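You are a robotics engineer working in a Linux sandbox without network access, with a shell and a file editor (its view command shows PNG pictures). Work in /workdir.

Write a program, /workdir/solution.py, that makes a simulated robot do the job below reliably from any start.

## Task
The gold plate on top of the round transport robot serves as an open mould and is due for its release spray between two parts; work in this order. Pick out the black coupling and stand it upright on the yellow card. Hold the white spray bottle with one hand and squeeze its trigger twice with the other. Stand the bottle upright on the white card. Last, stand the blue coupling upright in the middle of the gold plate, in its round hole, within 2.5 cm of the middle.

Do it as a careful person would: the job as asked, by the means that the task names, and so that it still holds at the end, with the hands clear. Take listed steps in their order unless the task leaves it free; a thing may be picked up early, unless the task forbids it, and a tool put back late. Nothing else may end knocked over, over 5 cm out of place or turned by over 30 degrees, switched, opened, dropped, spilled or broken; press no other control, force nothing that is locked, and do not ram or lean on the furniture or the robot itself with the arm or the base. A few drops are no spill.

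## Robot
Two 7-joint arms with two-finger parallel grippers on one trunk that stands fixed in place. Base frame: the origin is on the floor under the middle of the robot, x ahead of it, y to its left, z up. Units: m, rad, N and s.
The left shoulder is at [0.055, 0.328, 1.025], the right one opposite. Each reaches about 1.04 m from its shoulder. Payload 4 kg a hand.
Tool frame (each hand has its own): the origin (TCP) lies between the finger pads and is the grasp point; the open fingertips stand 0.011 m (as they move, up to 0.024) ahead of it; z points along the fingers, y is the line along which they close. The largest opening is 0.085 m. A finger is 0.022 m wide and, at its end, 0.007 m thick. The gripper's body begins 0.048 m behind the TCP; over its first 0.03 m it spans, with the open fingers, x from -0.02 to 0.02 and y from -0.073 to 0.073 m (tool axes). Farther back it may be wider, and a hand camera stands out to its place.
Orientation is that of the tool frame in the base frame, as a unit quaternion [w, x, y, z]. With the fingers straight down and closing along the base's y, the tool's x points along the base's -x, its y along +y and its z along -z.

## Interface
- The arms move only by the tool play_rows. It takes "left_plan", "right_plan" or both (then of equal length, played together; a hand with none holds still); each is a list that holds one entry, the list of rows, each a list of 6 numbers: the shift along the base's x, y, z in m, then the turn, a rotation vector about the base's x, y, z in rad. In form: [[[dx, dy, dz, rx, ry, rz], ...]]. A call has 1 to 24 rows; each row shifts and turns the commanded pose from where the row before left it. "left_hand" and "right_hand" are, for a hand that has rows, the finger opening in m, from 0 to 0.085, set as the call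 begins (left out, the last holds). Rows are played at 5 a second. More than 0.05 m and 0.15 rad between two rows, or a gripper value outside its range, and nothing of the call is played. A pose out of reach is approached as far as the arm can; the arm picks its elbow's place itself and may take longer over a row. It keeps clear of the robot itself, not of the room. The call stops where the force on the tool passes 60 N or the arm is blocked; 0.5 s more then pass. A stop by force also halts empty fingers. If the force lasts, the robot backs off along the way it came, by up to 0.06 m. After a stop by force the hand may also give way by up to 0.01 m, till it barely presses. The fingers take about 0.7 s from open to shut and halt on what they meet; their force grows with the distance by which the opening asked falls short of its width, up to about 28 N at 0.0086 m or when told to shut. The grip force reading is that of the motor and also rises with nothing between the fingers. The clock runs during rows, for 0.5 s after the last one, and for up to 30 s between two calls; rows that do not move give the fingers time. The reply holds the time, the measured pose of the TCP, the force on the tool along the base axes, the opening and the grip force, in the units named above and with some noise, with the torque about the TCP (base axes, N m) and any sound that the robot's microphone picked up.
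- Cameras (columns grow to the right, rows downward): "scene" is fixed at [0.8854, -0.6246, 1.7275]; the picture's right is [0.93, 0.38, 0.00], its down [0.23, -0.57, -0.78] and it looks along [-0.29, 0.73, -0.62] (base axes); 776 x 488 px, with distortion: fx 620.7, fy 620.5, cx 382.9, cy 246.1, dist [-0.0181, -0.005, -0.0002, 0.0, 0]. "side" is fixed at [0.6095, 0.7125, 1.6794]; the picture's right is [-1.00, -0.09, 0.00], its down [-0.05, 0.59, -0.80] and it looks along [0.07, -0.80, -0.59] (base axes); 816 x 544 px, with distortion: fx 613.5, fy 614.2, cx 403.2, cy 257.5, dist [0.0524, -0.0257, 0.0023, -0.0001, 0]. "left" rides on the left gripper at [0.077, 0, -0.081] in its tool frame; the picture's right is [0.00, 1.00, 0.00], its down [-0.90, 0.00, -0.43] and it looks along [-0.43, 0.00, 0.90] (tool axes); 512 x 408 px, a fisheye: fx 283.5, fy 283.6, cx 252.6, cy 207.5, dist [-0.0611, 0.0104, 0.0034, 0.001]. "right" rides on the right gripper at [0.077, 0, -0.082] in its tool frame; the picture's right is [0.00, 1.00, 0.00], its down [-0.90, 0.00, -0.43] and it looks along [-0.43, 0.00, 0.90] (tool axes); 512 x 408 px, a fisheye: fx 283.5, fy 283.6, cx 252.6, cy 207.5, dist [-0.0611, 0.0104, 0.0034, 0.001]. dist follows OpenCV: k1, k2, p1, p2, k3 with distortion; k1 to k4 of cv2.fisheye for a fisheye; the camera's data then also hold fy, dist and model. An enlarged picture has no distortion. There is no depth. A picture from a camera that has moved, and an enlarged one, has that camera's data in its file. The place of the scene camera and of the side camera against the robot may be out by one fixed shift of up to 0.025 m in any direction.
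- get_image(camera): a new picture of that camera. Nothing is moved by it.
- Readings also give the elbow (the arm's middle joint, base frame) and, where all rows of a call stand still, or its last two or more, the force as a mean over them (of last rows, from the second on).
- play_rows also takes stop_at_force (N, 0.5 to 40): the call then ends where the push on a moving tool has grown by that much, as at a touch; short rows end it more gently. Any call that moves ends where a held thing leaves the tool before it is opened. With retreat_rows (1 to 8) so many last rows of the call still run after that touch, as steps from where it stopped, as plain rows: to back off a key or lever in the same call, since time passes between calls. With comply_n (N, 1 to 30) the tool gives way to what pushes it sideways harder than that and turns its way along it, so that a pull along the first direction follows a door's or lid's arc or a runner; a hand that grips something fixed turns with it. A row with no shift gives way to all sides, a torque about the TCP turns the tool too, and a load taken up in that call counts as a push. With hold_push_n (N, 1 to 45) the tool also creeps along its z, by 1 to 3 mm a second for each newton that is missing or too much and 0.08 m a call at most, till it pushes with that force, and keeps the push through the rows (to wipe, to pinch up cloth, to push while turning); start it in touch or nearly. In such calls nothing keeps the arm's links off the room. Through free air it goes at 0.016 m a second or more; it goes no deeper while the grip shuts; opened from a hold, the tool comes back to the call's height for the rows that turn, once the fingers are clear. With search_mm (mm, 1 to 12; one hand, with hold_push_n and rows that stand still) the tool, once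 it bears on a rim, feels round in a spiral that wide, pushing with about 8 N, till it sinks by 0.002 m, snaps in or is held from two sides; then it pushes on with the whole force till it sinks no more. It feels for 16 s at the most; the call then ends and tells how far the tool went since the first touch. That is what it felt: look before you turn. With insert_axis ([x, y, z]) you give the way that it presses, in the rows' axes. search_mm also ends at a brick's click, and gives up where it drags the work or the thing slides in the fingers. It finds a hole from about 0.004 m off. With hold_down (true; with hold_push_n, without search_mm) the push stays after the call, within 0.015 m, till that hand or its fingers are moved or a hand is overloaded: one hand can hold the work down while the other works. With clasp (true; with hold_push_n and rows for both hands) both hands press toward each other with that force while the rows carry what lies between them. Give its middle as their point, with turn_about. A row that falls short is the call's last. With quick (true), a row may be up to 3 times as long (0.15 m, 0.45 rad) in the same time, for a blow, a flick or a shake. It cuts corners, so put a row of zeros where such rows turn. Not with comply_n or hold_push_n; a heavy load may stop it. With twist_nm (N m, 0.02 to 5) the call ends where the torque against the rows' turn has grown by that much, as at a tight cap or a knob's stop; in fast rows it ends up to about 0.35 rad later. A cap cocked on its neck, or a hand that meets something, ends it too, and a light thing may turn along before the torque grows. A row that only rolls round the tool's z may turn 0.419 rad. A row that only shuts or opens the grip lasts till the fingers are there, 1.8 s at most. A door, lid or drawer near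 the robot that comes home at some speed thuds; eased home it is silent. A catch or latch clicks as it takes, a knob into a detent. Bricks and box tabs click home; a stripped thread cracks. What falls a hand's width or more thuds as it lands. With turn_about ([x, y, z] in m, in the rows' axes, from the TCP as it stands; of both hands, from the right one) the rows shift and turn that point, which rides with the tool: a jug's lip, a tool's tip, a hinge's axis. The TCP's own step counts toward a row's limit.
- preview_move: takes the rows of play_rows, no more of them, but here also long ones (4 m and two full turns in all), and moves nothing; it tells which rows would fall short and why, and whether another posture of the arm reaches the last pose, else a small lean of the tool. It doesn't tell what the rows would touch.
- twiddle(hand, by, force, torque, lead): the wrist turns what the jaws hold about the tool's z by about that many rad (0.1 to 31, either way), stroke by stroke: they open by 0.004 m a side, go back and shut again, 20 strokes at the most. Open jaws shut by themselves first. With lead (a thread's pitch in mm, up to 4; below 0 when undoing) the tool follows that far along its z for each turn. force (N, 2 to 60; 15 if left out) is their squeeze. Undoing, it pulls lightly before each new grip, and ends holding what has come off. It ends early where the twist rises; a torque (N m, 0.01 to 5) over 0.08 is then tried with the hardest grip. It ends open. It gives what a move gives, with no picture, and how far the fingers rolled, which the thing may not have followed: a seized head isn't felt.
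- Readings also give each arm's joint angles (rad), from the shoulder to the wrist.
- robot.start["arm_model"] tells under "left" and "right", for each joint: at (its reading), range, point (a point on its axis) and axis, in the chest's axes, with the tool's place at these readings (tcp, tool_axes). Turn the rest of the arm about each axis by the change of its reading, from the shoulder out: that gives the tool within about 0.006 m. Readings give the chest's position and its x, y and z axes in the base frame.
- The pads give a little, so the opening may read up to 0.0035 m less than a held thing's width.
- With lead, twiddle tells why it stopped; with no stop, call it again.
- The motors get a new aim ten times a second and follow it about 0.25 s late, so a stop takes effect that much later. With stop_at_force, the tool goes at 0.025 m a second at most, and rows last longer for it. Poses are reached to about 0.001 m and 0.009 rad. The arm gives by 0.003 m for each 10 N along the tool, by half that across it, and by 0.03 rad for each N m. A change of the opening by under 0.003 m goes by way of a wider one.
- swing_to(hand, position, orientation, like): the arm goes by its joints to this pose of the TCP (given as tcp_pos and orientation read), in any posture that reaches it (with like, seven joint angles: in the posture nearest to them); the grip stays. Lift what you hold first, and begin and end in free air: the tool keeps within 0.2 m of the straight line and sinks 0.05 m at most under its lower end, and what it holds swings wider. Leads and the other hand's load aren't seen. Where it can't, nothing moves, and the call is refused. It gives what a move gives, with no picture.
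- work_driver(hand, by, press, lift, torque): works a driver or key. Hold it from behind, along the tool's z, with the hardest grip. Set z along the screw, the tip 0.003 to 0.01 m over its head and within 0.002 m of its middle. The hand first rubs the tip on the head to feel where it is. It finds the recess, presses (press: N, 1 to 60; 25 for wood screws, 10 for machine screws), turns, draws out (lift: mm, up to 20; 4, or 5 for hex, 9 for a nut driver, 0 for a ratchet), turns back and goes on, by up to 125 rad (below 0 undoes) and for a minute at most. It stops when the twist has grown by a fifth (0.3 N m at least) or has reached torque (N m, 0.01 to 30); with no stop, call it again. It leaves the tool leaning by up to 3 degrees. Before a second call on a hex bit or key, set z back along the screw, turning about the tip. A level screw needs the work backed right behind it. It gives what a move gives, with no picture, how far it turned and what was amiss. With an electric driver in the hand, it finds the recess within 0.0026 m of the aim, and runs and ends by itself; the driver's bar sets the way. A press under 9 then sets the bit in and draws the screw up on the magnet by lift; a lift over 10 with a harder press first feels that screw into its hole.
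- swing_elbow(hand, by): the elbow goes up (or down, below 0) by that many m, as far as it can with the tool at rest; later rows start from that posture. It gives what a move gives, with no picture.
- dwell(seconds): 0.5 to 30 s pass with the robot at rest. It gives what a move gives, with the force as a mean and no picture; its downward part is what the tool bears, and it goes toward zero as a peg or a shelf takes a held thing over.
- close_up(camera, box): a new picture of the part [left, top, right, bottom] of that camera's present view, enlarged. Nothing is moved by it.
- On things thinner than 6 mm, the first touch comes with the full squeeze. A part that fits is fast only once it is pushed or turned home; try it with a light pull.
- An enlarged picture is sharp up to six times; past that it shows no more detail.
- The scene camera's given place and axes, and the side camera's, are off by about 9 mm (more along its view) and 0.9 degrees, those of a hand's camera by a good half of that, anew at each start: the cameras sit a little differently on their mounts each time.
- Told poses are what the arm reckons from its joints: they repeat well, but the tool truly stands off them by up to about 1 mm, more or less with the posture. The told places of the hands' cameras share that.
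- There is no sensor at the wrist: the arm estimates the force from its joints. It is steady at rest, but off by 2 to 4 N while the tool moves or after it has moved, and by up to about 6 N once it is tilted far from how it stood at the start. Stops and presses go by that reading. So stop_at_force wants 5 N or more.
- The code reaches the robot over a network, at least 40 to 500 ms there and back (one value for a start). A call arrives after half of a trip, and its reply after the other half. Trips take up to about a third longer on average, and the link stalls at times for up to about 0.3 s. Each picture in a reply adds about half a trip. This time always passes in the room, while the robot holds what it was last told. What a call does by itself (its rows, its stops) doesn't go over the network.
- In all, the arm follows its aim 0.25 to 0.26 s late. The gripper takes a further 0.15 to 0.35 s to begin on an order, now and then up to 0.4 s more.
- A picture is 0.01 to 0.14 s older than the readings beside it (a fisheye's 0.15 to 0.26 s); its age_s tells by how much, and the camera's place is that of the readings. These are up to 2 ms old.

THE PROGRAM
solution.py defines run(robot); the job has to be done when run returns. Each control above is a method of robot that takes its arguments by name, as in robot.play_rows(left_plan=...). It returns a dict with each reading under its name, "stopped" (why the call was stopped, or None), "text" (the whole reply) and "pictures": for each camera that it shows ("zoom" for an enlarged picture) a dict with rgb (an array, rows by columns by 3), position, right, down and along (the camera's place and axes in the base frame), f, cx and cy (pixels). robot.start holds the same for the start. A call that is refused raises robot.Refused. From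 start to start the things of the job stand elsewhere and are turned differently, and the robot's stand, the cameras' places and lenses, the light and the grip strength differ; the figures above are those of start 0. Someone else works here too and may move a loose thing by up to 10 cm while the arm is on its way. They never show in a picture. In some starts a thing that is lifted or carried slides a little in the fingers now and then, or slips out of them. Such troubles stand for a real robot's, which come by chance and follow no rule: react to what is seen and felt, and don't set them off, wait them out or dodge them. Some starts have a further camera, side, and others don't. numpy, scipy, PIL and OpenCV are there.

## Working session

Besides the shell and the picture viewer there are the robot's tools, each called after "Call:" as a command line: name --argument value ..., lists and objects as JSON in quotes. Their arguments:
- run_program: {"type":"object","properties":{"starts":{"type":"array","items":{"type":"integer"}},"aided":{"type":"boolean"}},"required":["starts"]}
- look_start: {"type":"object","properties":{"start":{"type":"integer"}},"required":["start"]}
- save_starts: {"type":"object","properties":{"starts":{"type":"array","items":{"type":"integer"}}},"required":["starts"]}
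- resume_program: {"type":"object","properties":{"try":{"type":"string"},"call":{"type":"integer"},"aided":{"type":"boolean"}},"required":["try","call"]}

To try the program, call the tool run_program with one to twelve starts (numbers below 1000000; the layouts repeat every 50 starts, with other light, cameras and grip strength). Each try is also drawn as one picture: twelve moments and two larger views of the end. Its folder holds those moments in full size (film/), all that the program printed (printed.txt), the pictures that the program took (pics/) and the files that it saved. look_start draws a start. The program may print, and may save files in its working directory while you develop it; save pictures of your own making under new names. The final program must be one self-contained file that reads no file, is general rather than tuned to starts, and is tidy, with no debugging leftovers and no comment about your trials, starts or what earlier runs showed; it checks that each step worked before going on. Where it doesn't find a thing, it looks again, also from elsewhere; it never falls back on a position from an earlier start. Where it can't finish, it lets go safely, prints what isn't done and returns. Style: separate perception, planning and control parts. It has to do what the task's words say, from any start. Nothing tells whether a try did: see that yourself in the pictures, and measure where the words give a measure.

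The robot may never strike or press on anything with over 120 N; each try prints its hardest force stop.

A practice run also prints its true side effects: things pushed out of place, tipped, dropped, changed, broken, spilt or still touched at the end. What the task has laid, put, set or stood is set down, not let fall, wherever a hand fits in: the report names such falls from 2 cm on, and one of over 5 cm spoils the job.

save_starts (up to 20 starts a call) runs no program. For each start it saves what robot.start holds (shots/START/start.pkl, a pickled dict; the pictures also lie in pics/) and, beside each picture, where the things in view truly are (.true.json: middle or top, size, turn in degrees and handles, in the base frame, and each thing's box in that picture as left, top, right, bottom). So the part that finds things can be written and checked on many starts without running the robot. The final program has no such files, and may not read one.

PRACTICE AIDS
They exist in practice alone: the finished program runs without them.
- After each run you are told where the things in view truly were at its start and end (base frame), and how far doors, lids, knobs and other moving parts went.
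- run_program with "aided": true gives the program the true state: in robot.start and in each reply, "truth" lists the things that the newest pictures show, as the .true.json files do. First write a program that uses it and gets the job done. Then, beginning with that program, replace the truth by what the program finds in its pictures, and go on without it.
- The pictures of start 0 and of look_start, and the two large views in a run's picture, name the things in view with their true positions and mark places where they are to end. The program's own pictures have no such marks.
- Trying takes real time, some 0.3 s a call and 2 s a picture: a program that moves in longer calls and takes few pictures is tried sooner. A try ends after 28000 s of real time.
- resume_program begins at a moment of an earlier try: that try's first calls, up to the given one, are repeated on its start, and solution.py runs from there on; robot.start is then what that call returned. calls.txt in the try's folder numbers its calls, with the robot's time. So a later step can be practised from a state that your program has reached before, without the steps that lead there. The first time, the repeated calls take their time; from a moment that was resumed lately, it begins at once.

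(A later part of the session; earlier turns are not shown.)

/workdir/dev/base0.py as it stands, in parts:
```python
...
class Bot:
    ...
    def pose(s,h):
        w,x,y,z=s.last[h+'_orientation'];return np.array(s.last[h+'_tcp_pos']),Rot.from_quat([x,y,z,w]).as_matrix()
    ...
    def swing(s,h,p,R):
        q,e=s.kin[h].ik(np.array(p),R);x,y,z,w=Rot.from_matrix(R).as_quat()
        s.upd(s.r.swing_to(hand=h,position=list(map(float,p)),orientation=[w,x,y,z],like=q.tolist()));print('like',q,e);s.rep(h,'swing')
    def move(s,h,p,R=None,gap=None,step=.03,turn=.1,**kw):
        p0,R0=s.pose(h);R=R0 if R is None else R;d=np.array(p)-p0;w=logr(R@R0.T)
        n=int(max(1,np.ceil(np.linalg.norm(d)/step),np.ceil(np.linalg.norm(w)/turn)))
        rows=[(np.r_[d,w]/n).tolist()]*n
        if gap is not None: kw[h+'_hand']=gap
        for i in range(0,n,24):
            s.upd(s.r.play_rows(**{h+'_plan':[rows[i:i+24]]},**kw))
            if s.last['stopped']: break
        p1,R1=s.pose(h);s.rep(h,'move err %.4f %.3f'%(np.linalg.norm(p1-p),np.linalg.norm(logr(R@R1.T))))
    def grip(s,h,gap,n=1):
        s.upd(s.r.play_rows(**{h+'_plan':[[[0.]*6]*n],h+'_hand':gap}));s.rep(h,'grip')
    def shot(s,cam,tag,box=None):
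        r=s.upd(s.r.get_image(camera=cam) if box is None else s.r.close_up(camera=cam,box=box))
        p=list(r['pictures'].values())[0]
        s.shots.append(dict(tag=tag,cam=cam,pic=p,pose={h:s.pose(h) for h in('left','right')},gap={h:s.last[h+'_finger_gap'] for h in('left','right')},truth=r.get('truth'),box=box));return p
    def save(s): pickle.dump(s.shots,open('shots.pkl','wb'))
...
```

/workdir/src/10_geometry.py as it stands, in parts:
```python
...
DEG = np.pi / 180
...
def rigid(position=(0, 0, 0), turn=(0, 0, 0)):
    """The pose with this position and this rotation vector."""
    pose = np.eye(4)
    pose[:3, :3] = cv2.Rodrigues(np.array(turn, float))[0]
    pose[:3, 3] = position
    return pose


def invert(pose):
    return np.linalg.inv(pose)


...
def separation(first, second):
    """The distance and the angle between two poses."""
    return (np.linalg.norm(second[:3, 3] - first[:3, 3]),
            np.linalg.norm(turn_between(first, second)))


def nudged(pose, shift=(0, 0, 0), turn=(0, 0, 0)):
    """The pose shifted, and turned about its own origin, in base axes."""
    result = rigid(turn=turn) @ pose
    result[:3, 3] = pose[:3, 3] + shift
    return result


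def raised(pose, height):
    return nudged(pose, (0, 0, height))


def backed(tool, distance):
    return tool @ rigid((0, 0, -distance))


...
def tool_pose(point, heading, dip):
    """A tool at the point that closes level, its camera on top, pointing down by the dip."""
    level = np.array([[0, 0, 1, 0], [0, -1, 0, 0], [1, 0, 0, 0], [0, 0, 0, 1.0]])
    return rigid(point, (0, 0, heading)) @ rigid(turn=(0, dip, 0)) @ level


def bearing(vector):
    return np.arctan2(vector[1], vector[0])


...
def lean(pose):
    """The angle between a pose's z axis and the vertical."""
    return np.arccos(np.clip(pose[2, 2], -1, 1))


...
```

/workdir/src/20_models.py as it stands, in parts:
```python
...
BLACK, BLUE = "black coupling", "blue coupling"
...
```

```bash
cd /workdir && sed -e 's/ q \[.*//; s/move err //' runs/007_start23/printed.txt | grep -v '^   elbow.*\[\]$' | cut -c1-220 | head -70
```

```text
like [-0.1482 -0.2879  0.4999  1.2203 -0.7746  1.7367  0.9519] 4.6999485958932255e-08
swing left t 6.8 stop None [0.3498, 0.3399, 1.4299] F [-1.0, 0.9, -0.3] T [0.05, -0.07, -0.02] gap 0.0853 0.2
like [-0.1462 -0.2886  0.4992  1.2204 -0.7734  1.7355  0.9505] 4.790435029619678e-08
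swing right t 18.0 stop None [0.3499, -0.3401, 1.4302] F [-0.1, 2.1, -0.9] T [0.11, -0.3, -0.65] gap 0.0853 0.1
[(np.float64(-0.001), -90), (np.float64(-0.001), -85), (np.float64(-0.0022), -80), (np.float64(-0.0022), -75), (np.float64(-0.0022), -70), (np.float64(-0.0017), -65), (np.float64(-0.0004), -60), (np.float64(0.0004), -55)
0.0015 0.004 left t 22.4 stop None [0.7187, 0.0559, 1.1757] F [-2.0, -1.8, -0.3] T [0.33, -0.15, 0.22] gap 0.0485 0.0
0.0008 0.003 left t 24.5 stop None [0.7184, 0.0556, 1.0976] F [-1.6, 0.1, 1.7] T [0.09, 0.07, 0.09] gap 0.0485 0.0
grip left t 26.2 stop None [0.7182, 0.0554, 1.0975] F [-0.7, 0.2, 1.6] T [0.05, 0.18, 0.06] gap 0.0288 25.6
0.0008 0.004 left t 27.8 stop None [0.7178, 0.0554, 1.1865] F [-2.0, -2.4, -1.5] T [0.42, -0.09, 0.17] gap 0.0288 25.2
  TRUTH lift {'name': 'black coupling', 'centre': [0.718, 0.055, 1.164], 'yaw': -46.0, 'tilt': 0, 'foot_top_z': [1.137, 1.192]}
0.0011 0.002 left t 31.5 stop None [0.418, 0.0166, 1.1914] F [-0.8, -1.5, -1.5] T [0.37, 0.04, 0.26] gap 0.0288 25.8
0.0010 0.002 left t 33.8 stop None [0.4178, 0.0165, 1.1014] F [0.1, -0.2, -1.4] T [0.31, 0.04, 0.05] gap 0.0288 25.2
  TRUTH over {'name': 'black coupling', 'centre': [0.418, 0.017, 1.076], 'yaw': -45.0, 'tilt': 2, 'foot_top_z': [1.048, 1.104]}
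0.0105 0.003 left t 35.3 stop stopped in row 4 (left hand): the force on the tool changed by as much as was asked; the commanded pose now lies on the row's line, as far along as the tool got [0.4188, 0.0158, 1.097] F [-1
  TRUTH down {'name': 'black coupling', 'centre': [0.419, 0.016, 1.07], 'yaw': -45.0, 'tilt': 1, 'foot_top_z': [1.042, 1.097]}
grip left t 36.5 stop None [0.4188, 0.0158, 1.097] F [-0.9, -0.8, 0.5] T [0.26, -0.02, 0.13] gap 0.0605 0.0
  TRUTH open {'name': 'black coupling', 'centre': [0.419, 0.016, 1.07], 'yaw': -45.0, 'tilt': 0, 'foot_top_z': [1.042, 1.097]}
0.0009 0.002 left t 38.7 stop None [0.4173, 0.0156, 1.1901] F [0.6, -0.2, -0.6] T [0.12, 0.06, 0.0] gap 0.0605 0.2
0.0013 0.008 left t 42.0 stop None [0.3502, 0.3408, 1.429] F [-0.9, -1.6, -0.7] T [0.27, -0.01, 0.22] gap 0.0853 0.1
0.0012 0.005 right t 45.4 stop None [0.6701, -0.2367, 1.1822] F [-1.5, 2.4, -1.5] T [0.01, -0.31, -1.06] gap 0.0853 0.1
0.0015 0.006 right t 46.5 stop None [0.6825, -0.2218, 1.1287] F [-0.7, 1.2, -0.4] T [0.17, -0.19, -0.62] gap 0.0853 0.2
0.0011 0.006 right t 48.0 stop None [0.7428, -0.1679, 1.1184] F [-1.9, 1.8, -1.1] T [0.17, -0.42, -0.7] gap 0.0853 0.2
grip right t 50.0 stop None [0.7425, -0.1678, 1.1187] F [-1.3, 2.1, -0.1] T [0.11, -0.34, -0.83] gap 0.0565 25.6
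  TRUTH shut {'name': 'spray bottle', 'centre': [0.755, -0.156, 1.175], 'yaw': -137.0, 'tilt': 0, 'foot_top_z': [1.04, 1.31]}
  TRUTH shut {'name': 'spray bottle trigger', 'centre': [0.782, -0.131, 1.265], 'handles': [[0.786, -0.126, 1.26]], 'pivot': [0.778, -0.134, 1.288], 'now': -0.0}
[-1.3, 0.8, 0.4]
0.0011 0.006 right t 52.4 stop None [0.7421, -0.1691, 1.1773] F [-1.0, 0.5, -10.8] T [0.17, -0.29, -0.86] gap 0.0565 25.9
[-0.4, 1.7, -9.9] [0.06, -0.18, -0.9]
  TRUTH lift {'name': 'spray bottle', 'centre': [0.754, -0.158, 1.233], 'yaw': -137.0, 'tilt': 1, 'foot_top_z': [1.098, 1.369]}
  TRUTH lift {'name': 'spray bottle trigger', 'centre': [0.781, -0.133, 1.324], 'handles': [[0.786, -0.129, 1.319]], 'pivot': [0.778, -0.136, 1.347], 'now': -0.0}
spray [ 0.5206 -0.2867  1.0959]
0.0009 0.004 right t 56.0 stop None [0.5429, -0.248, 1.1626] F [-0.8, -0.5, -8.2] T [0.01, -0.08, -0.33] gap 0.0565 26.2
  TRUTH spray {'name': 'spray bottle', 'centre': [0.576, -0.191, 1.142], 'yaw': -109.0, 'tilt': 89, 'foot_top_z': [1.083, 1.201]}
  TRUTH spray {'name': 'spray bottle trigger', 'centre': [0.621, -0.112, 1.108], 'handles': [[0.619, -0.116, 1.101]], 'pivot': [0.633, -0.092, 1.112], 'now': -0.0}
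1.0
0.0022 0.006 left t 61.0 stop None [0.468, -0.0746, 1.2319] F [0.5, -0.2, -1.0] T [0.08, -0.08, 0.07] gap 0.0853 0.1
  TRUTH near {'name': 'spray bottle', 'centre': [0.576, -0.191, 1.142], 'yaw': -110.0, 'tilt': 89, 'foot_top_z': [1.083, 1.201]}
  TRUTH near {'name': 'spray bottle trigger', 'centre': [0.621, -0.112, 1.108], 'handles': [[0.619, -0.116, 1.101]], 'pivot': [0.633, -0.092, 1.112], 'now': -0.0}
0.0015 0.005 left t 67.7 stop None [0.5988, -0.1525, 1.23] F [-0.4, 0.8, 0.5] T [0.09, 0.27, 0.15] gap 0.0853 0.0
0.0007 0.007 left t 69.2 stop None [0.599, -0.1508, 1.2313] F [0.3, 0.2, -0.5] T [0.09, 0.02, 0.1] gap 0.0625 0.0
grip left t 69.9 stop None [0.599, -0.1508, 1.2314] F [0.3, 0.3, -0.4] T [0.1, 0.07, 0.08] gap 0.0625 0.1
  TRUTH gap 0.062 {'name': 'spray bottle', 'centre': [0.575, -0.191, 1.142], 'yaw': -110.0, 'tilt': 88, 'foot_top_z': [1.083, 1.201]}
  TRUTH gap 0.062 {'name': 'spray bottle trigger', 'centre': [0.621, -0.112, 1.108], 'handles': [[0.618, -0.116, 1.101]], 'pivot': [0.632, -0.092, 1.113], 'now': -0.0}

0.0005 0.008 left t 71.3 stop None [0.5975, -0.1533, 1.2326] F [-1.0, -0.1, -0.2] T [0.22, 0.13, 0.18] gap 0.0553 0.1
grip left t 72.0 stop None [0.5975, -0.1532, 1.2328] F [-0.9, -0.4, -0.3] T [0.22, 0.12, 0.19] gap 0.0553 0.1
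  TRUTH gap 0.055 {'name': 'spray bottle', 'centre': [0.575, -0.191, 1.142], 'yaw': -110.0, 'tilt': 88, 'foot_top_z': [1.083, 1.201]}
  TRUTH gap 0.055 {'name': 'spray bottle trigger', 'centre': [0.621, -0.112, 1.108], 'handles': [[0.618, -0.116, 1.101]], 'pivot': [0.632, -0.092, 1.113], 'now': -0.0}

0.0003 0.001 left t 73.4 stop None [0.5965, -0.1546, 1.235] F [-0.3, 0.7, -1.1] T [0.05, 0.05, 0.07] gap 0.0505 0.0
grip left t 74.1 stop None [0.5966, -0.1546, 1.235] F [-0.6, 0.6, -0.8] T [0.07, 0.09, 0.06] gap 0.0505 0.2
  TRUTH gap 0.050 {'name': 'spray bottle', 'centre': [0.575, -0.191, 1.142], 'yaw': -110.0, 'tilt': 88, 'foot_top_z': [1.083, 1.201]}
  TRUTH gap 0.050 {'name': 'spray bottle trigger', 'centre': [0.621, -0.112, 1.108], 'handles': [[0.618, -0.116, 1.101]], 'pivot': [0.632, -0.092, 1.113], 'now': -0.0}

0.0002 0.001 left t 75.5 stop None [0.5958, -0.1564, 1.2368] F [0.6, 0.6, -2.1] T [0.02, -0.13, -0.03] gap 0.0452 0.0
grip left t 76.3 stop None [0.5959, -0.1564, 1.2366] F [0.7, 0.6, -2.3] T [0.03, -0.16, -0.04] gap 0.0452 0.0
  TRUTH gap 0.045 {'name': 'spray bottle', 'centre': [0.575, -0.191, 1.142], 'yaw': -110.0, 'tilt': 88, 'foot_top_z': [1.083, 1.201]}
  TRUTH gap 0.045 {'name': 'spray bottle trigger', 'centre': [0.621, -0.112, 1.108], 'handles': [[0.618, -0.116, 1.101]], 'pivot': [0.632, -0.092, 1.113], 'now': -0.0}

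0.0004 0.001 left t 77.8 stop None [0.5962, -0.1565, 1.2365] F [0.0, 0.2, -1.8] T [0.03, -0.09, 0.13] gap 0.0 21.0
grip left t 78.5 stop None [0.5962, -0.1565, 1.2365] F [0.2, 0.2, -1.8] T [0.03, -0.08, 0.11] gap 0.0 21.1
  TRUTH gap 0.000 {'name': 'spray bottle', 'centre': [0.575, -0.191, 1.142], 'yaw': -110.0, 'tilt': 88, 'foot_top_z': [1.083, 1.201]}
  TRUTH gap 0.000 {'name': 'spray bottle trigger', 'centre': [0.621, -0.112, 1.108], 'handles': [[0.618, -0.116, 1.101]], 'pivot': [0.632, -0.092, 1.113], 'now': -0.0}
, -0.3221, 1.436]
left joints allow a turn about the tool's z of: [4.712, -5.236]
chest position: [0.0003, -0.0003, 1.025]
chest axes: [[1.0, 0.0, -0.0001], [0.0, 1.0, 0.0001], [0.0001, -0.0001, 1.0]]
0.0005 0.002 left t 80.0 stop None [0.5992, -0.1511, 1.2309] F [0.2, -0.4, 0.3] T [0.15, 0.09, 0.19] gap 0.062 0.1
grip left t 80.8 stop None [0.5992, -0.1512, 1.231] F [0.1, -0.3, 0.3] T [0.13, 0.12, 0.16] gap 0.062 0.0
  TRUTH gap 0.062 {'name': 'spray bottle', 'centre': [0.575, -0.191, 1.142], 'yaw': -110.0, 'tilt': 88, 'foot_top_z': [1.083, 1.201]}
```

View /workdir/runs/007_start23/film.png

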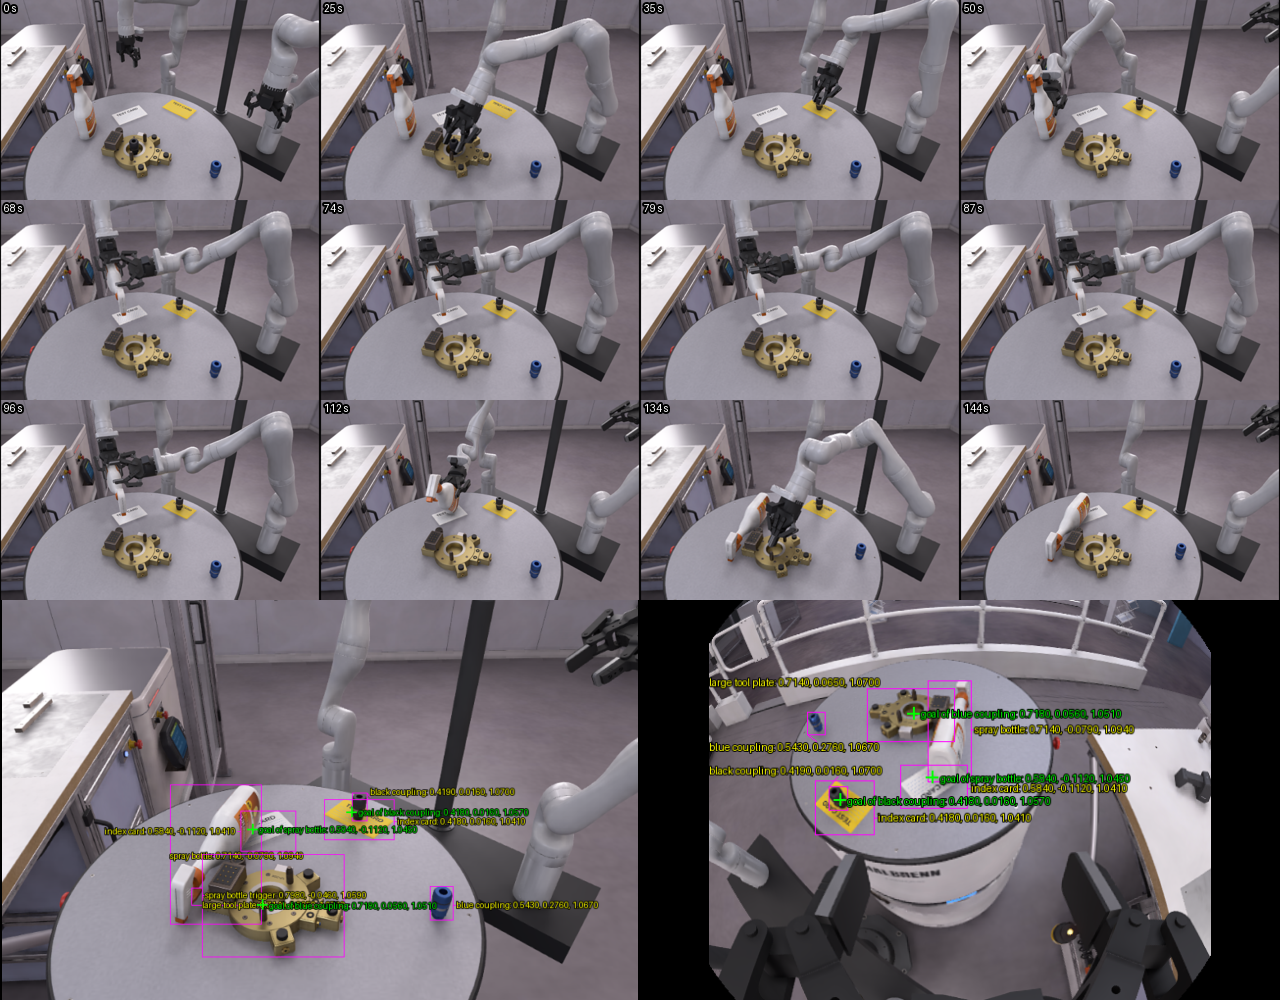

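```bash
cd /workdir && cat > dev/expc.py <<'E'
def truth_pose(t):
    y=t['yaw']*DEG;p=rigid([*t['centre'][:2],t['foot_top_z'][0]],(0,0,y))
    if t['name']=='spray bottle': return p@rigid((.003,0,0),(0,0,np.pi))
    if t['name']=='large tool plate': return p@rigid((.0096,0,0))
    return p
def bottle_truth(TR):
    c=[t for t in TR if t['name']=='spray bottle'][0];g=[t for t in TR if t['name']=='spray bottle trigger'][0]
    C=np.array(c['centre']);v=np.array(g['pivot'])-C;ax=np.array(g['axis'],float);ax/=np.linalg.norm(ax)
    R=Rotation.align_vectors([v/np.linalg.norm(v),ax],[np.array([.033,0,.113])/np.hypot(.033,.113),[0,1,0]])[0].as_matrix()
    M=np.eye(4);M[:3,:3]=R;M[:3,3]=C-R@[.003,0,.135];return M,g['now']
class X:
    def __init__(s,robot):
        s.r=robot;s.b=Bot(robot);s.b.rep=lambda *a:None
        s.hub={h:tool_pose((.35,k*.34,1.43),-k*35*DEG,35*DEG) for h,k in(('left',1),('right',-1))}
    def home(s):
        for h in s.hub: s.b.swing(h,s.hub[h][:3,3],s.hub[h][:3,:3])
    def T(s,h): p,R=s.b.pose(h);M=np.eye(4);M[:3,3]=p;M[:3,:3]=R;return M
    def mv(s,h,M,**k): s.b.move(h,M[:3,3],M[:3,:3],**k)
    def truth(s): return s.r.get_image(camera='scene')['truth']
    def inhand(s,h,tag):
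        B,now=bottle_truth(s.truth());G=invert(B)@s.T(h);l=s.b.last
        print('  %-8s tcp in bottle %s dip %.1f yaw %.1f roll %.1f gap %.4f f %.0f F %s tilt %.1f trig %s'%(tag,(G[:3,3]*1e3).round(0),-np.arctan2(G[2,2],G[0,2])/DEG,np.arcsin(G[1,2])/DEG,np.arcsin(G[2,1])/DEG,l[h+'_finger_gap'],l[h+'_gripper_force'],l[h+'_force'],lean(B)/DEG,now));return B,G
E
cat > dev/exp2.py <<'E'
def run(robot):
    x=X(robot);x.home();h='right';mv=lambda M,**k:x.mv(h,M,**k)
    B0,_=bottle_truth(x.truth())
    for i,(dx,z) in enumerate(((-.004,.078),(.004,.078),(.012,.078),(.004,.095),(.004,.11),(-.004,.095),(-.004,.11),(-.015,.095))):
        B,_=bottle_truth(x.truth());B=rigid((*B[:2,3],1.04),(0,0,bearing(B[:3,0])));print('grasp',dx,z)
        G=B@tool_pose((dx,0,z),0,0)
        if i==0: mv(raised(backed(G,.12),.08))
        mv(backed(G,.07),gap=.085);mv(G,step=.015);x.inhand(h,'open');x.b.grip(h,0.);x.inhand(h,'shut')
        U=raised(G,.09);mv(U,step=.015);x.inhand(h,'lift')
        for t in (25,50):
            mv(U@rigid(turn=(0,-t*DEG,0)),turn=.06);x.inhand(h,'tilt%d'%t)
        robot.dwell(seconds=10);x.inhand(h,'wait')
        mv(U,turn=.06);B1,G1=x.inhand(h,'back')
        P=rigid((*B0[:2,3],1.04),(0,0,bearing(B0[:3,0])))@G1
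        mv(raised(P,.02));B1,G1=x.inhand(h,'over');P=rigid((*B0[:2,3],1.04),(0,0,bearing(B0[:3,0])))@G1
        mv(raised(P,.01));mv(raised(P,-.006),step=.003,stop_at_force=6);x.b.grip(h,.085);mv(backed(x.T(h),.07),step=.02)
E
cat src/10_geometry.py src/20_models.py dev/base0.py dev/expc.py dev/exp2.py > solution.py
```

```text
(no output)
```

Call:
run_program --starts '[27]' --aided true

```text
start 27: the program ran to its end; ended at 288 s after 180 calls; force stops 0; side effects: none; picture: runs/008_start27/film.png
truly, at the start (base frame, m): black coupling middle [0.647, 0.127, 1.075], turned -45.0 degrees; index card middle [0.435, 0.053, 1.041], turned 48.0 degrees; spray bottle middle [0.672, -0.203, 1.175], turned -139.0 degrees; spray bottle trigger middle [0.7, -0.179, 1.265], turned to -0.0 degrees (shut 0.0, open 20.0); index card middle [0.525, -0.083, 1.041], turned 89.0 degrees; blue coupling middle [0.718, 0.296, 1.067], turned -110.0 degrees; large tool plate middle [0.643, 0.135, 1.07], turned -65.0 degrees
truly, at the end (base frame, m): black coupling middle [0.647, 0.127, 1.075], turned -45.0 degrees; index card middle [0.435, 0.053, 1.041], turned 48.0 degrees; spray bottle middle [0.673, -0.203, 1.175], turned -138.0 degrees; spray bottle trigger middle [0.7, -0.179, 1.265], turned to -0.0 degrees (shut 0.0, open 20.0); index card middle [0.525, -0.083, 1.041], turned 89.0 degrees; blue coupling middle [0.718, 0.296, 1.067], turned -110.0 degrees; large tool plate middle [0.643, 0.135, 1.07], turned -65.0 degrees; transport robot stop button middle [0.921, -0.286, 0.975], slid to 0.0 (shut 0.0, open 0.008)
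truly, parts that move: spray bottle trigger turns from 0 (shut) to 20 (open) degrees: -0 at the start, -0 to -0 on the way, -0 at the end; transport robot stop button slides from 0 (shut) to 8 (open) mm: 0 at the start, 0 to 0 on the way, 0 at the end
n bottle [ 27.   0. 179.] dip 21.2 yaw -0.1 roll -0.0 gap 0.0352 f 11 F [-0.5, 1.6, -3.5] tilt 28.1 trig -0.0
  wait     tcp in bottle [ 27.   0. 179.] dip 21.2 yaw -0.1 roll -0.0 gap 0.0352 f 11 F [-0.5, 1.6, -3.5] tilt 28.1 trig -0.0
  back     tcp in bottle [ 28.   0. 190.] dip 5.6 yaw -0.2 roll 0.2 gap 0.0289 f 13 F [-3.4, -1.9, 5.7] tilt 3.7 trig -0.0
  over     tcp in bottle [ 28.   0. 189.] dip 5.6 yaw -0.2 roll 0.3 gap 0.0289 f 14 F [-0.8, 0.9, -10.0] tilt 1.6 trig -0.0
grasp -0.004 0.11
  open     tcp in bottle [ -2.  -1. 110.] dip 0.0 yaw 0.0 roll -0.0 gap 0.0851 f 0 F [-3.3, -1.2, -2.3] tilt 0.1 trig -0.0
  shut     tcp in bottle [ -2.  -0. 109.] dip 0.1 yaw 0.0 roll 0.5 gap 0.0551 f 26 F [-2.1, 0.0, -2.4] tilt 0.2 trig -0.0
  lift     tcp in bottle [ -3.   0. 110.] dip 0.6 yaw 0.4 roll 0.6 gap 0.0551 f 26 F [-2.4, 1.1, -9.5] tilt 0.8 trig -0.0
  tilt25   tcp in bottle [ -2.   1. 110.] dip 0.2 yaw 0.3 roll 0.2 gap 0.0551 f 26 F [-1.2, 0.3, -9.8] tilt 24.6 trig -0.0
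  tilt50   tcp in bottle [ -3.   1. 109.] dip 0.8 yaw 0.4 roll 0.2 gap 0.0551 f 26 F [-3.0, 1.9, -9.7] tilt 49.2 trig -0.0
  wait     tcp in bottle [ -3.   1. 109.] dip 0.8 yaw 0.4 roll 0.2 gap 0.0551 f 26 F [-3.0, 1.9, -9.7] tilt 49.2 trig -0.0
  back     tcp in bottle [ -3.   1. 110.] dip 0.5 yaw 0.6 roll 0.1 gap 0.0551 f 26 F [-0.9, -0.1, -10.7] tilt 0.1 trig -0.0
  over     tcp in bottle [ -3.  -0. 111.] dip 0.5 yaw 0.1 roll 0.7 gap 0.0551 f 26 F [-2.3, -1.1, -8.5] tilt 0.8 trig -0.0
grasp -0.015 0.095
  open     tcp in bottle [-15.   1.  95.] dip -0.1 yaw -0.4 roll -0.1 gap 0.0847 f 0 F [-1.2, -2.1, -1.8] tilt 0.2 trig -0.0
  shut     tcp in bottle [-15.   1.  95.] dip -0.1 yaw -0.2 roll -0.1 gap 0.0559 f 25 F [-1.8, 0.3, -0.7] tilt 0.2 trig -0.0
  lift     tcp in bottle [-15.   1.  96.] dip 0.3 yaw -0.3 roll 0.1 gap 0.0559 f 26 F [-1.2, -0.1, -9.6] tilt 0.3 trig -0.0
  tilt25   tcp in bottle [-17.   0.  95.] dip 0.6 yaw -0.4 roll 0.0 gap 0.0559 f 26 F [-0.1, 1.1, -10.4] tilt 24.4 trig -0.0
  tilt50   tcp in bottle [-16.   1.  95.] dip 0.2 yaw -0.4 roll -0.0 gap 0.0559 f 25 F [-0.5, -1.1, -8.9] tilt 49.7 trig -0.0
  wait     tcp in bottle [-16.   1.  95.] dip 0.1 yaw -0.3 roll 0.1 gap 0.0559 f 25 F [-0.5, -1.1, -8.9] tilt 49.9 trig -0.0
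  back     tcp in bottle [-17.   1.  94.] dip -0.5 yaw -0.3 roll 0.2 gap 0.0559 f 26 F [-2.1, 1.2, -8.9] tilt 0.8 trig -0.0
  over     tcp in bottle [-17.  -0. 117.] dip -0.7 yaw -0.1 roll 0.5 gap 0.0555 f 15 F [-2.5, 0.4, 1.0] tilt 0.2 trig -0.0
```

```bash
cd /workdir && sed -e 's/tcp in bottle//; s/ trig.*//; s/yaw [-0-9.]* roll [-0-9.]*//' runs/008_start27/printed.txt | grep -v 'wait\|shut' | head -52
```

```text
like [-0.1483 -0.2876  0.4986  1.2199 -0.7745  1.7359  0.9511] 4.590775858788751e-08
like [-0.1497 -0.287   0.4988  1.2199 -0.7756  1.7367  0.9523] 4.5453020505156086e-08
grasp -0.004 0.078
  open      [-4.  0. 77.] dip 0.2  gap 0.0851 f 0 F [-1.2, 0.2, -1.3] tilt 0.2
  lift      [-4.  1. 78.] dip 0.1  gap 0.0559 f 26 F [-0.1, -1.2, -8.6] tilt 0.3
  tilt25    [-5.  0. 78.] dip 0.3  gap 0.0559 f 25 F [-1.1, -0.7, -9.9] tilt 24.7
  tilt50    [-5.  0. 78.] dip -0.0  gap 0.0559 f 26 F [-2.8, 0.3, -7.6] tilt 49.7
  back      [-6. -0. 77.] dip -4.0  gap 0.0559 f 26 F [0.3, 0.4, -10.2] tilt 4.2
  over      [-6.  1. 77.] dip -4.4  gap 0.0559 f 26 F [-1.8, 1.3, -8.5] tilt 0.1
grasp 0.004 0.078
  open      [-3. -1. 78.] dip -0.2  gap 0.0851 f 0 F [-1.7, -1.7, -1.6] tilt 0.2
  lift      [  5.  -1. 127.] dip 24.0  gap 0.0533 f 22 F [-1.4, 0.0, -9.2] tilt 23.8
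  tilt25    [  4.  -0. 127.] dip 24.3  gap 0.0533 f 22 F [-1.5, -0.4, -10.9] tilt 2.3
  tilt50    [  4.  -0. 128.] dip 24.5  gap 0.0533 f 23 F [-1.0, 0.4, -8.6] tilt 25.5
  back      [  4.  -1. 127.] dip 24.5  gap 0.0533 f 22 F [-1.5, 0.9, -9.1] tilt 23.7
  over      [  4.  -1. 128.] dip 24.4  gap 0.0533 f 22 F [-0.6, -0.9, -10.2] tilt 0.3
grasp 0.012 0.078
  open      [-3.  1. 79.] dip 0.2  gap 0.0851 f 0 F [-1.4, -0.7, -2.9] tilt 0.2
  lift      [-3.  1. 79.] dip 0.4  gap 0.0559 f 26 F [-2.2, -0.6, -9.6] tilt 0.3
  tilt25    [-3.  0. 79.] dip 0.3  gap 0.0559 f 26 F [-0.3, 0.2, -9.4] tilt 24.7
  tilt50    [-3. -0. 79.] dip 0.2  gap 0.0559 f 26 F [-2.2, 0.7, -8.9] tilt 49.7
  back      [-4. -0. 79.] dip 0.2  gap 0.0559 f 26 F [-1.2, -0.4, -9.2] tilt 0.7
  over      [-2.  1. 79.] dip -0.2  gap 0.0559 f 25 F [-0.8, 0.2, -8.8] tilt 0.7
grasp 0.004 0.095
  open      [-3. -1. 95.] dip 0.5  gap 0.0851 f 0 F [-3.8, -1.3, -1.7] tilt 0.5
  lift      [-2.  0. 95.] dip 0.2  gap 0.0555 f 26 F [-1.7, 1.3, -8.7] tilt 0.2
  tilt25    [-3.  0. 94.] dip 0.1  gap 0.0555 f 26 F [-2.7, -0.2, -9.1] tilt 25.0
  tilt50    [-3. -1. 95.] dip 0.1  gap 0.0555 f 25 F [-0.6, 0.0, -8.2] tilt 49.6
  back      [-3. -0. 94.] dip 0.7  gap 0.0555 f 26 F [-0.5, -0.4, -10.3] tilt 0.2
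  over      [-3.  0. 95.] dip 0.2  gap 0.0555 f 25 F [-0.1, 0.3, -8.7] tilt 0.3
grasp 0.004 0.11
  open      [ -2.  -1. 110.] dip 0.2  gap 0.0851 f 0 F [-0.8, -1.3, 0.3] tilt 0.2
  lift      [ -3.   0. 110.] dip 0.9  gap 0.0551 f 26 F [-2.1, -0.1, -10.3] tilt 0.7
  tilt25    [ -2.  -0. 110.] dip 0.4  gap 0.0551 f 26 F [-3.3, 1.2, -8.6] tilt 24.8
  tilt50    [ -3.   0. 110.] dip 0.6  gap 0.0551 f 26 F [-0.1, 1.4, -9.8] tilt 49.1
  back      [ -3.   1. 110.] dip 0.7  gap 0.0551 f 26 F [-0.6, 0.4, -10.9] tilt 0.5
  over      [ -3.   1. 110.] dip 0.4  gap 0.0551 f 25 F [-1.7, -0.2, -7.8] tilt 0.2
grasp -0.004 0.095
  open      [-3.  0. 95.] dip 0.2  gap 0.0847 f 0 F [-1.3, 1.7, -2.2] tilt 0.2
  lift      [-3.  0. 95.] dip 0.5  gap 0.0555 f 26 F [-1.3, 0.9, -10.2] tilt 0.2
  tilt25    [ 29.  -0. 182.] dip 16.8  gap 0.0355 f 11 F [-1.1, 0.3, -1.9] tilt 2.3
  tilt50    [ 27.   0. 179.] dip 21.2  gap 0.0352 f 11 F [-0.5, 1.6, -3.5] tilt 28.1
  back      [ 28.   0. 190.] dip 5.6  gap 0.0289 f 13 F [-3.4, -1.9, 5.7] tilt 3.7
  over      [ 28.   0. 189.] dip 5.6  gap 0.0289 f 14 F [-0.8, 0.9, -10.0] tilt 1.6
grasp -0.004 0.11
  open      [ -2.  -1. 110.] dip 0.0  gap 0.0851 f 0 F [-3.3, -1.2, -2.3] tilt 0.1
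  lift      [ -3.   0. 110.] dip 0.6  gap 0.0551 f 26 F [-2.4, 1.1, -9.5] tilt 0.8
  tilt25    [ -2.   1. 110.] dip 0.2  gap 0.0551 f 26 F [-1.2, 0.3, -9.8] tilt 24.6
  tilt50    [ -3.   1. 109.] dip 0.8  gap 0.0551 f 26 F [-3.0, 1.9, -9.7] tilt 49.2
  back      [ -3.   1. 110.] dip 0.5  gap 0.0551 f 26 F [-0.9, -0.1, -10.7] tilt 0.1
  over      [ -3.  -0. 111.] dip 0.5  gap 0.0551 f 26 F [-2.3, -1.1, -8.5] tilt 0.8
grasp -0.015 0.095
```

```bash
cd /workdir && cat > dev/exp3.py <<'E'
def run(robot):
    x=X(robot);x.home();h='right';mv=lambda M,**k:x.mv(h,M,**k)
    def up(B): return rigid((*B[:2,3],1.04),(0,0,bearing(B[:3,0])))
    def put(target):
        for d in (.03,.01):
            B1,G1=x.inhand(h,'over');P=target@G1;mv(raised(P,d))
        mv(raised(P,-.006),step=.003,stop_at_force=6)
    B0=up(bottle_truth(x.truth())[0])
    # pinch
    G=B0@tool_pose((-.005,0,.09),0,0);mv(raised(backed(G,.12),.08));mv(backed(G,.07),gap=.085);mv(G,step=.015);x.b.grip(h,0.)
    mv(raised(G,.02));B,_=x.inhand(h,'lift')
    for i,z in enumerate((.198,.208,.219)):
        pinch=rigid((.015,0,z))@np.array([[0,-1,0,0],[0,0,-1,0],[1,0,0,0],[0,0,0,1.]])
        if i==0: x.mv('left',backed(B@pinch,.15));x.b.shot('left','side')
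        print('pinch z',z)
        x.mv('left',B@pinch,step=.015,gap=.075,stop_at_force=10);print(x.b.last['stopped'],separation(x.T('left'),B@pinch));x.b.shot('left','at')
        for gap,dx in((.06,0),(.055,-.002),(.05,-.004),(.045,-.006),(.04,-.007),(.0,-.007),(.075,0)):
            x.mv('left',B@rigid((dx,0,0))@pinch,gap=gap);t1=x.b.last['text'];x.b.grip('left',gap);l=x.b.last
            print(' ask',gap,'gap',l['left_finger_gap'],'f',l['left_gripper_force'],l['left_force'],[k for k in l if k not in robot.start],[s for s in (t1+l['text']).split('\n') if 'sound' in s or 'hear' in s or 'micro' in s],end='');x.inhand(h,'')
            if gap==0: x.b.shot('left','shut');x.b.shot('scene','shut')
    x.mv('left',backed(B@pinch,.15),gap=.085,step=.02);x.mv('left',x.hub['left'])
    put(B0);x.b.grip(h,.085);mv(backed(x.T(h),.07),step=.02)
    for i,(dl,z) in enumerate(((0,.19),(0,.194),(0,.19),(0,.194),(45,.19),(45,.19),(45,.194),(45,.194))):
        B=up(bottle_truth(x.truth())[0]);print('neck',dl,z)
        G=B@tool_pose((0,0,z),dl*DEG,0)
        mv(backed(G,.08),gap=.05);mv(G,step=.015);x.b.grip(h,0.);x.inhand(h,'shut')
        U=raised(G,.06);mv(U,step=.015);x.inhand(h,'lift')
        mv(nudged(U,(-.05,.03,0)),step=.015);x.inhand(h,'carry')
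        mv(U@rigid(turn=(0,0,35*DEG)),turn=.06);x.inhand(h,'roll35')
        mv(U,turn=.06);put(B0);x.b.grip(h,.05);mv(backed(x.T(h),.08),step=.02)
    mv(x.hub[h]);h='left'
    def blue(tag):
        t=[t for t in x.truth() if t['name']==BLUE][0];T=x.T(h);l=x.b.last
        print('  %-6s'%tag,((np.array(t['centre'])-T[:3,3])*1e3).round(0),'tilt',t['tilt'],'foot',t['foot_top_z'][0],'gap',l[h+'_finger_gap'],l[h+'_gripper_force'],l['stopped']);return t
    for i in range(10):
        t=blue('start')
        if t['tilt']>5: break
        G=tool_pose((*t['centre'][:2],1.04+(.049 if i%2 else .04)),-10*DEG,50*DEG)
        mv(raised(G,.06),gap=.06);mv(G,step=.015);x.b.grip(h,0.);mv(raised(G,.06),step=.015);blue('lift')
        mv(nudged(G,(-.12,0,.06)),step=.02);blue('carry');mv(raised(G,.06),step=.02);mv(raised(G,.02));blue('over')
        mv(raised(G,-.004),step=.003,stop_at_force=6);x.b.grip(h,.06);mv(raised(G,.06))
    x.b.save()
E
cat src/10_geometry.py src/20_models.py dev/base0.py dev/expc.py dev/exp3.py > solution.py
```

```text
(no output)
```

Call:
run_program --starts '[27]' --aided true

```text
start 27: the program ran to its end; ended at 343 s after 319 calls; force stops 0; side effects: coupling tipped; coupling was dropped, not set down; blue coupling was let fall 6 cm into its place; picture: runs/009_start27/film.png
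truly, at the start (base frame, m): black coupling middle [0.647, 0.127, 1.075], turned -45.0 degrees; index card middle [0.435, 0.053, 1.041], turned 48.0 degrees; spray bottle middle [0.672, -0.203, 1.175], turned -139.0 degrees; spray bottle trigger middle [0.7, -0.179, 1.265], turned to -0.0 degrees (shut 0.0, open 20.0); index card middle [0.525, -0.083, 1.041], turned 89.0 degrees; blue coupling middle [0.718, 0.296, 1.067], turned -110.0 degrees; large tool plate middle [0.643, 0.135, 1.07], turned -65.0 degrees
truly, at the end (base frame, m): black coupling middle [0.647, 0.127, 1.075], turned -45.0 degrees; index card middle [0.435, 0.053, 1.041], turned 48.0 degrees; spray bottle middle [0.672, -0.202, 1.175], turned -139.0 degrees; spray bottle trigger middle [0.7, -0.178, 1.265], turned to -0.0 degrees (shut 0.0, open 20.0); index card middle [0.525, -0.083, 1.041], turned 89.0 degrees; blue coupling middle [0.765, 0.253, 1.055], turned -119.0 degrees; large tool plate middle [0.643, 0.135, 1.07], turned -65.0 degrees
truly, parts that move: spray bottle trigger turns from 0 (shut) to 20 (open) degrees: -0 at the start, -0 to 20 on the way, -0 at the end; transport robot stop button slides from 0 (shut) to 8 (open) mm: 0 at the start, 0 to 0 on the way, 0 at the end
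tcp in bottle [  0.  -1. 195.] dip -0.6 yaw 45.6 roll -3.1 gap 0.0296 f 26 F [-1.4, -1.6, -9.8] tilt 0.7 trig -0.0
neck 45 0.194
  shut     tcp in bottle [  0.  -0. 194.] dip -0.3 yaw 44.9 roll 0.4 gap 0.0296 f 26 F [-4.0, -0.2, -0.9] tilt 0.2 trig -0.0
  lift     tcp in bottle [  0.  -1. 195.] dip 0.7 yaw 44.9 roll 0.3 gap 0.0296 f 26 F [-2.0, -0.3, -10.4] tilt 0.6 trig -0.0
  carry    tcp in bottle [ -0.  -1. 197.] dip 0.5 yaw 45.1 roll -0.4 gap 0.0292 f 26 F [-1.9, -0.3, -9.5] tilt 0.5 trig -0.0
  roll35   tcp in bottle [ -0.  -1. 197.] dip -0.0 yaw 45.0 roll -0.2 gap 0.0292 f 26 F [-2.5, 0.1, -10.1] tilt 34.4 trig -0.0
  over     tcp in bottle [ -1.  -1. 197.] dip 0.4 yaw 45.0 roll -0.1 gap 0.0292 f 26 F [-2.4, 0.8, -8.5] tilt 0.8 trig -0.0
  over     tcp in bottle [ -1.  -1. 197.] dip 0.2 yaw 44.7 roll -0.4 gap 0.0292 f 26 F [-1.9, -1.0, -7.5] tilt 0.6 trig -0.0
  start  [ 368.  -45. -363.] tilt 0 foot 1.04 gap 0.0851 0.0 None
  lift   [ -3.   9. -66.] tilt 15 foot 1.043 gap 0.01 2.3 None
  carry  [  9.   8. -73.] tilt 1 foot 1.04 gap 0.0 20.7 stopped in row 2 (left hand): the held thing left the tool; the commanded pose is now the measured one
  over   [  5.   8. -52.] tilt 1 foot 1.04 gap 0.0 16.0 None
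  start  [  5.   8. -73.] tilt 0 foot 1.04 gap 0.0599 0.1 None
  lift   [  0.   0. -22.] tilt 0 foot 1.099 gap 0.0296 25.6 None
  carry  [ -0.  -1. -22.] tilt 0 foot 1.099 gap 0.0296 25.1 None
  over   [ -0.   1. -21.] tilt 0 foot 1.06 gap 0.0296 25.0 None
  start  [  0.  -0. -82.] tilt 0 foot 1.04 gap 0.0599 0.2 None
  lift   [  0.   0. -12.] tilt 0 foot 1.1 gap 0.0296 25.5 None
  carry  [  0.   0. -14.] tilt 1 foot 1.1 gap 0.0296 26.0 None
  over   [ -0.   0. -12.] tilt 1 foot 1.06 gap 0.0296 26.1 None
  start  [ -1.   0. -73.] tilt 0 foot 1.04 gap 0.0607 0.1 None
  lift   [  3.  -5. -81.] tilt 1 foot 1.04 gap 0.0 18.0 None
  carry  [  3.  -5. -82.] tilt 0 foot 1.04 gap 0.0 17.9 stopped in row 1 (left hand): the held thing left the tool; the commanded pose is now the measured one
  over   [  4.  -6. -53.] tilt 0 foot 1.04 gap 0.0 19.2 None
  start  [  4.  -5. -82.] tilt 0 foot 1.04 gap 0.0603 0.2 None
  lift   [ 12.  -7. -71.] tilt 25 foot 1.036 gap 0.0233 1.7 None
  carry  [ 43. -31. -85.] tilt 85 foot 1.031 gap 0.0 19.5 stopped in row 2 (left hand): the held thing left the tool; the commanded pose is now the measured one
  over   [ 31. -31. -45.] tilt 85 foot 1.031 gap 0.0 18.9 None
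  start  [ 38. -45. -84.] tilt 90 foot 1.033 gap 0.0599 0.0 None
```

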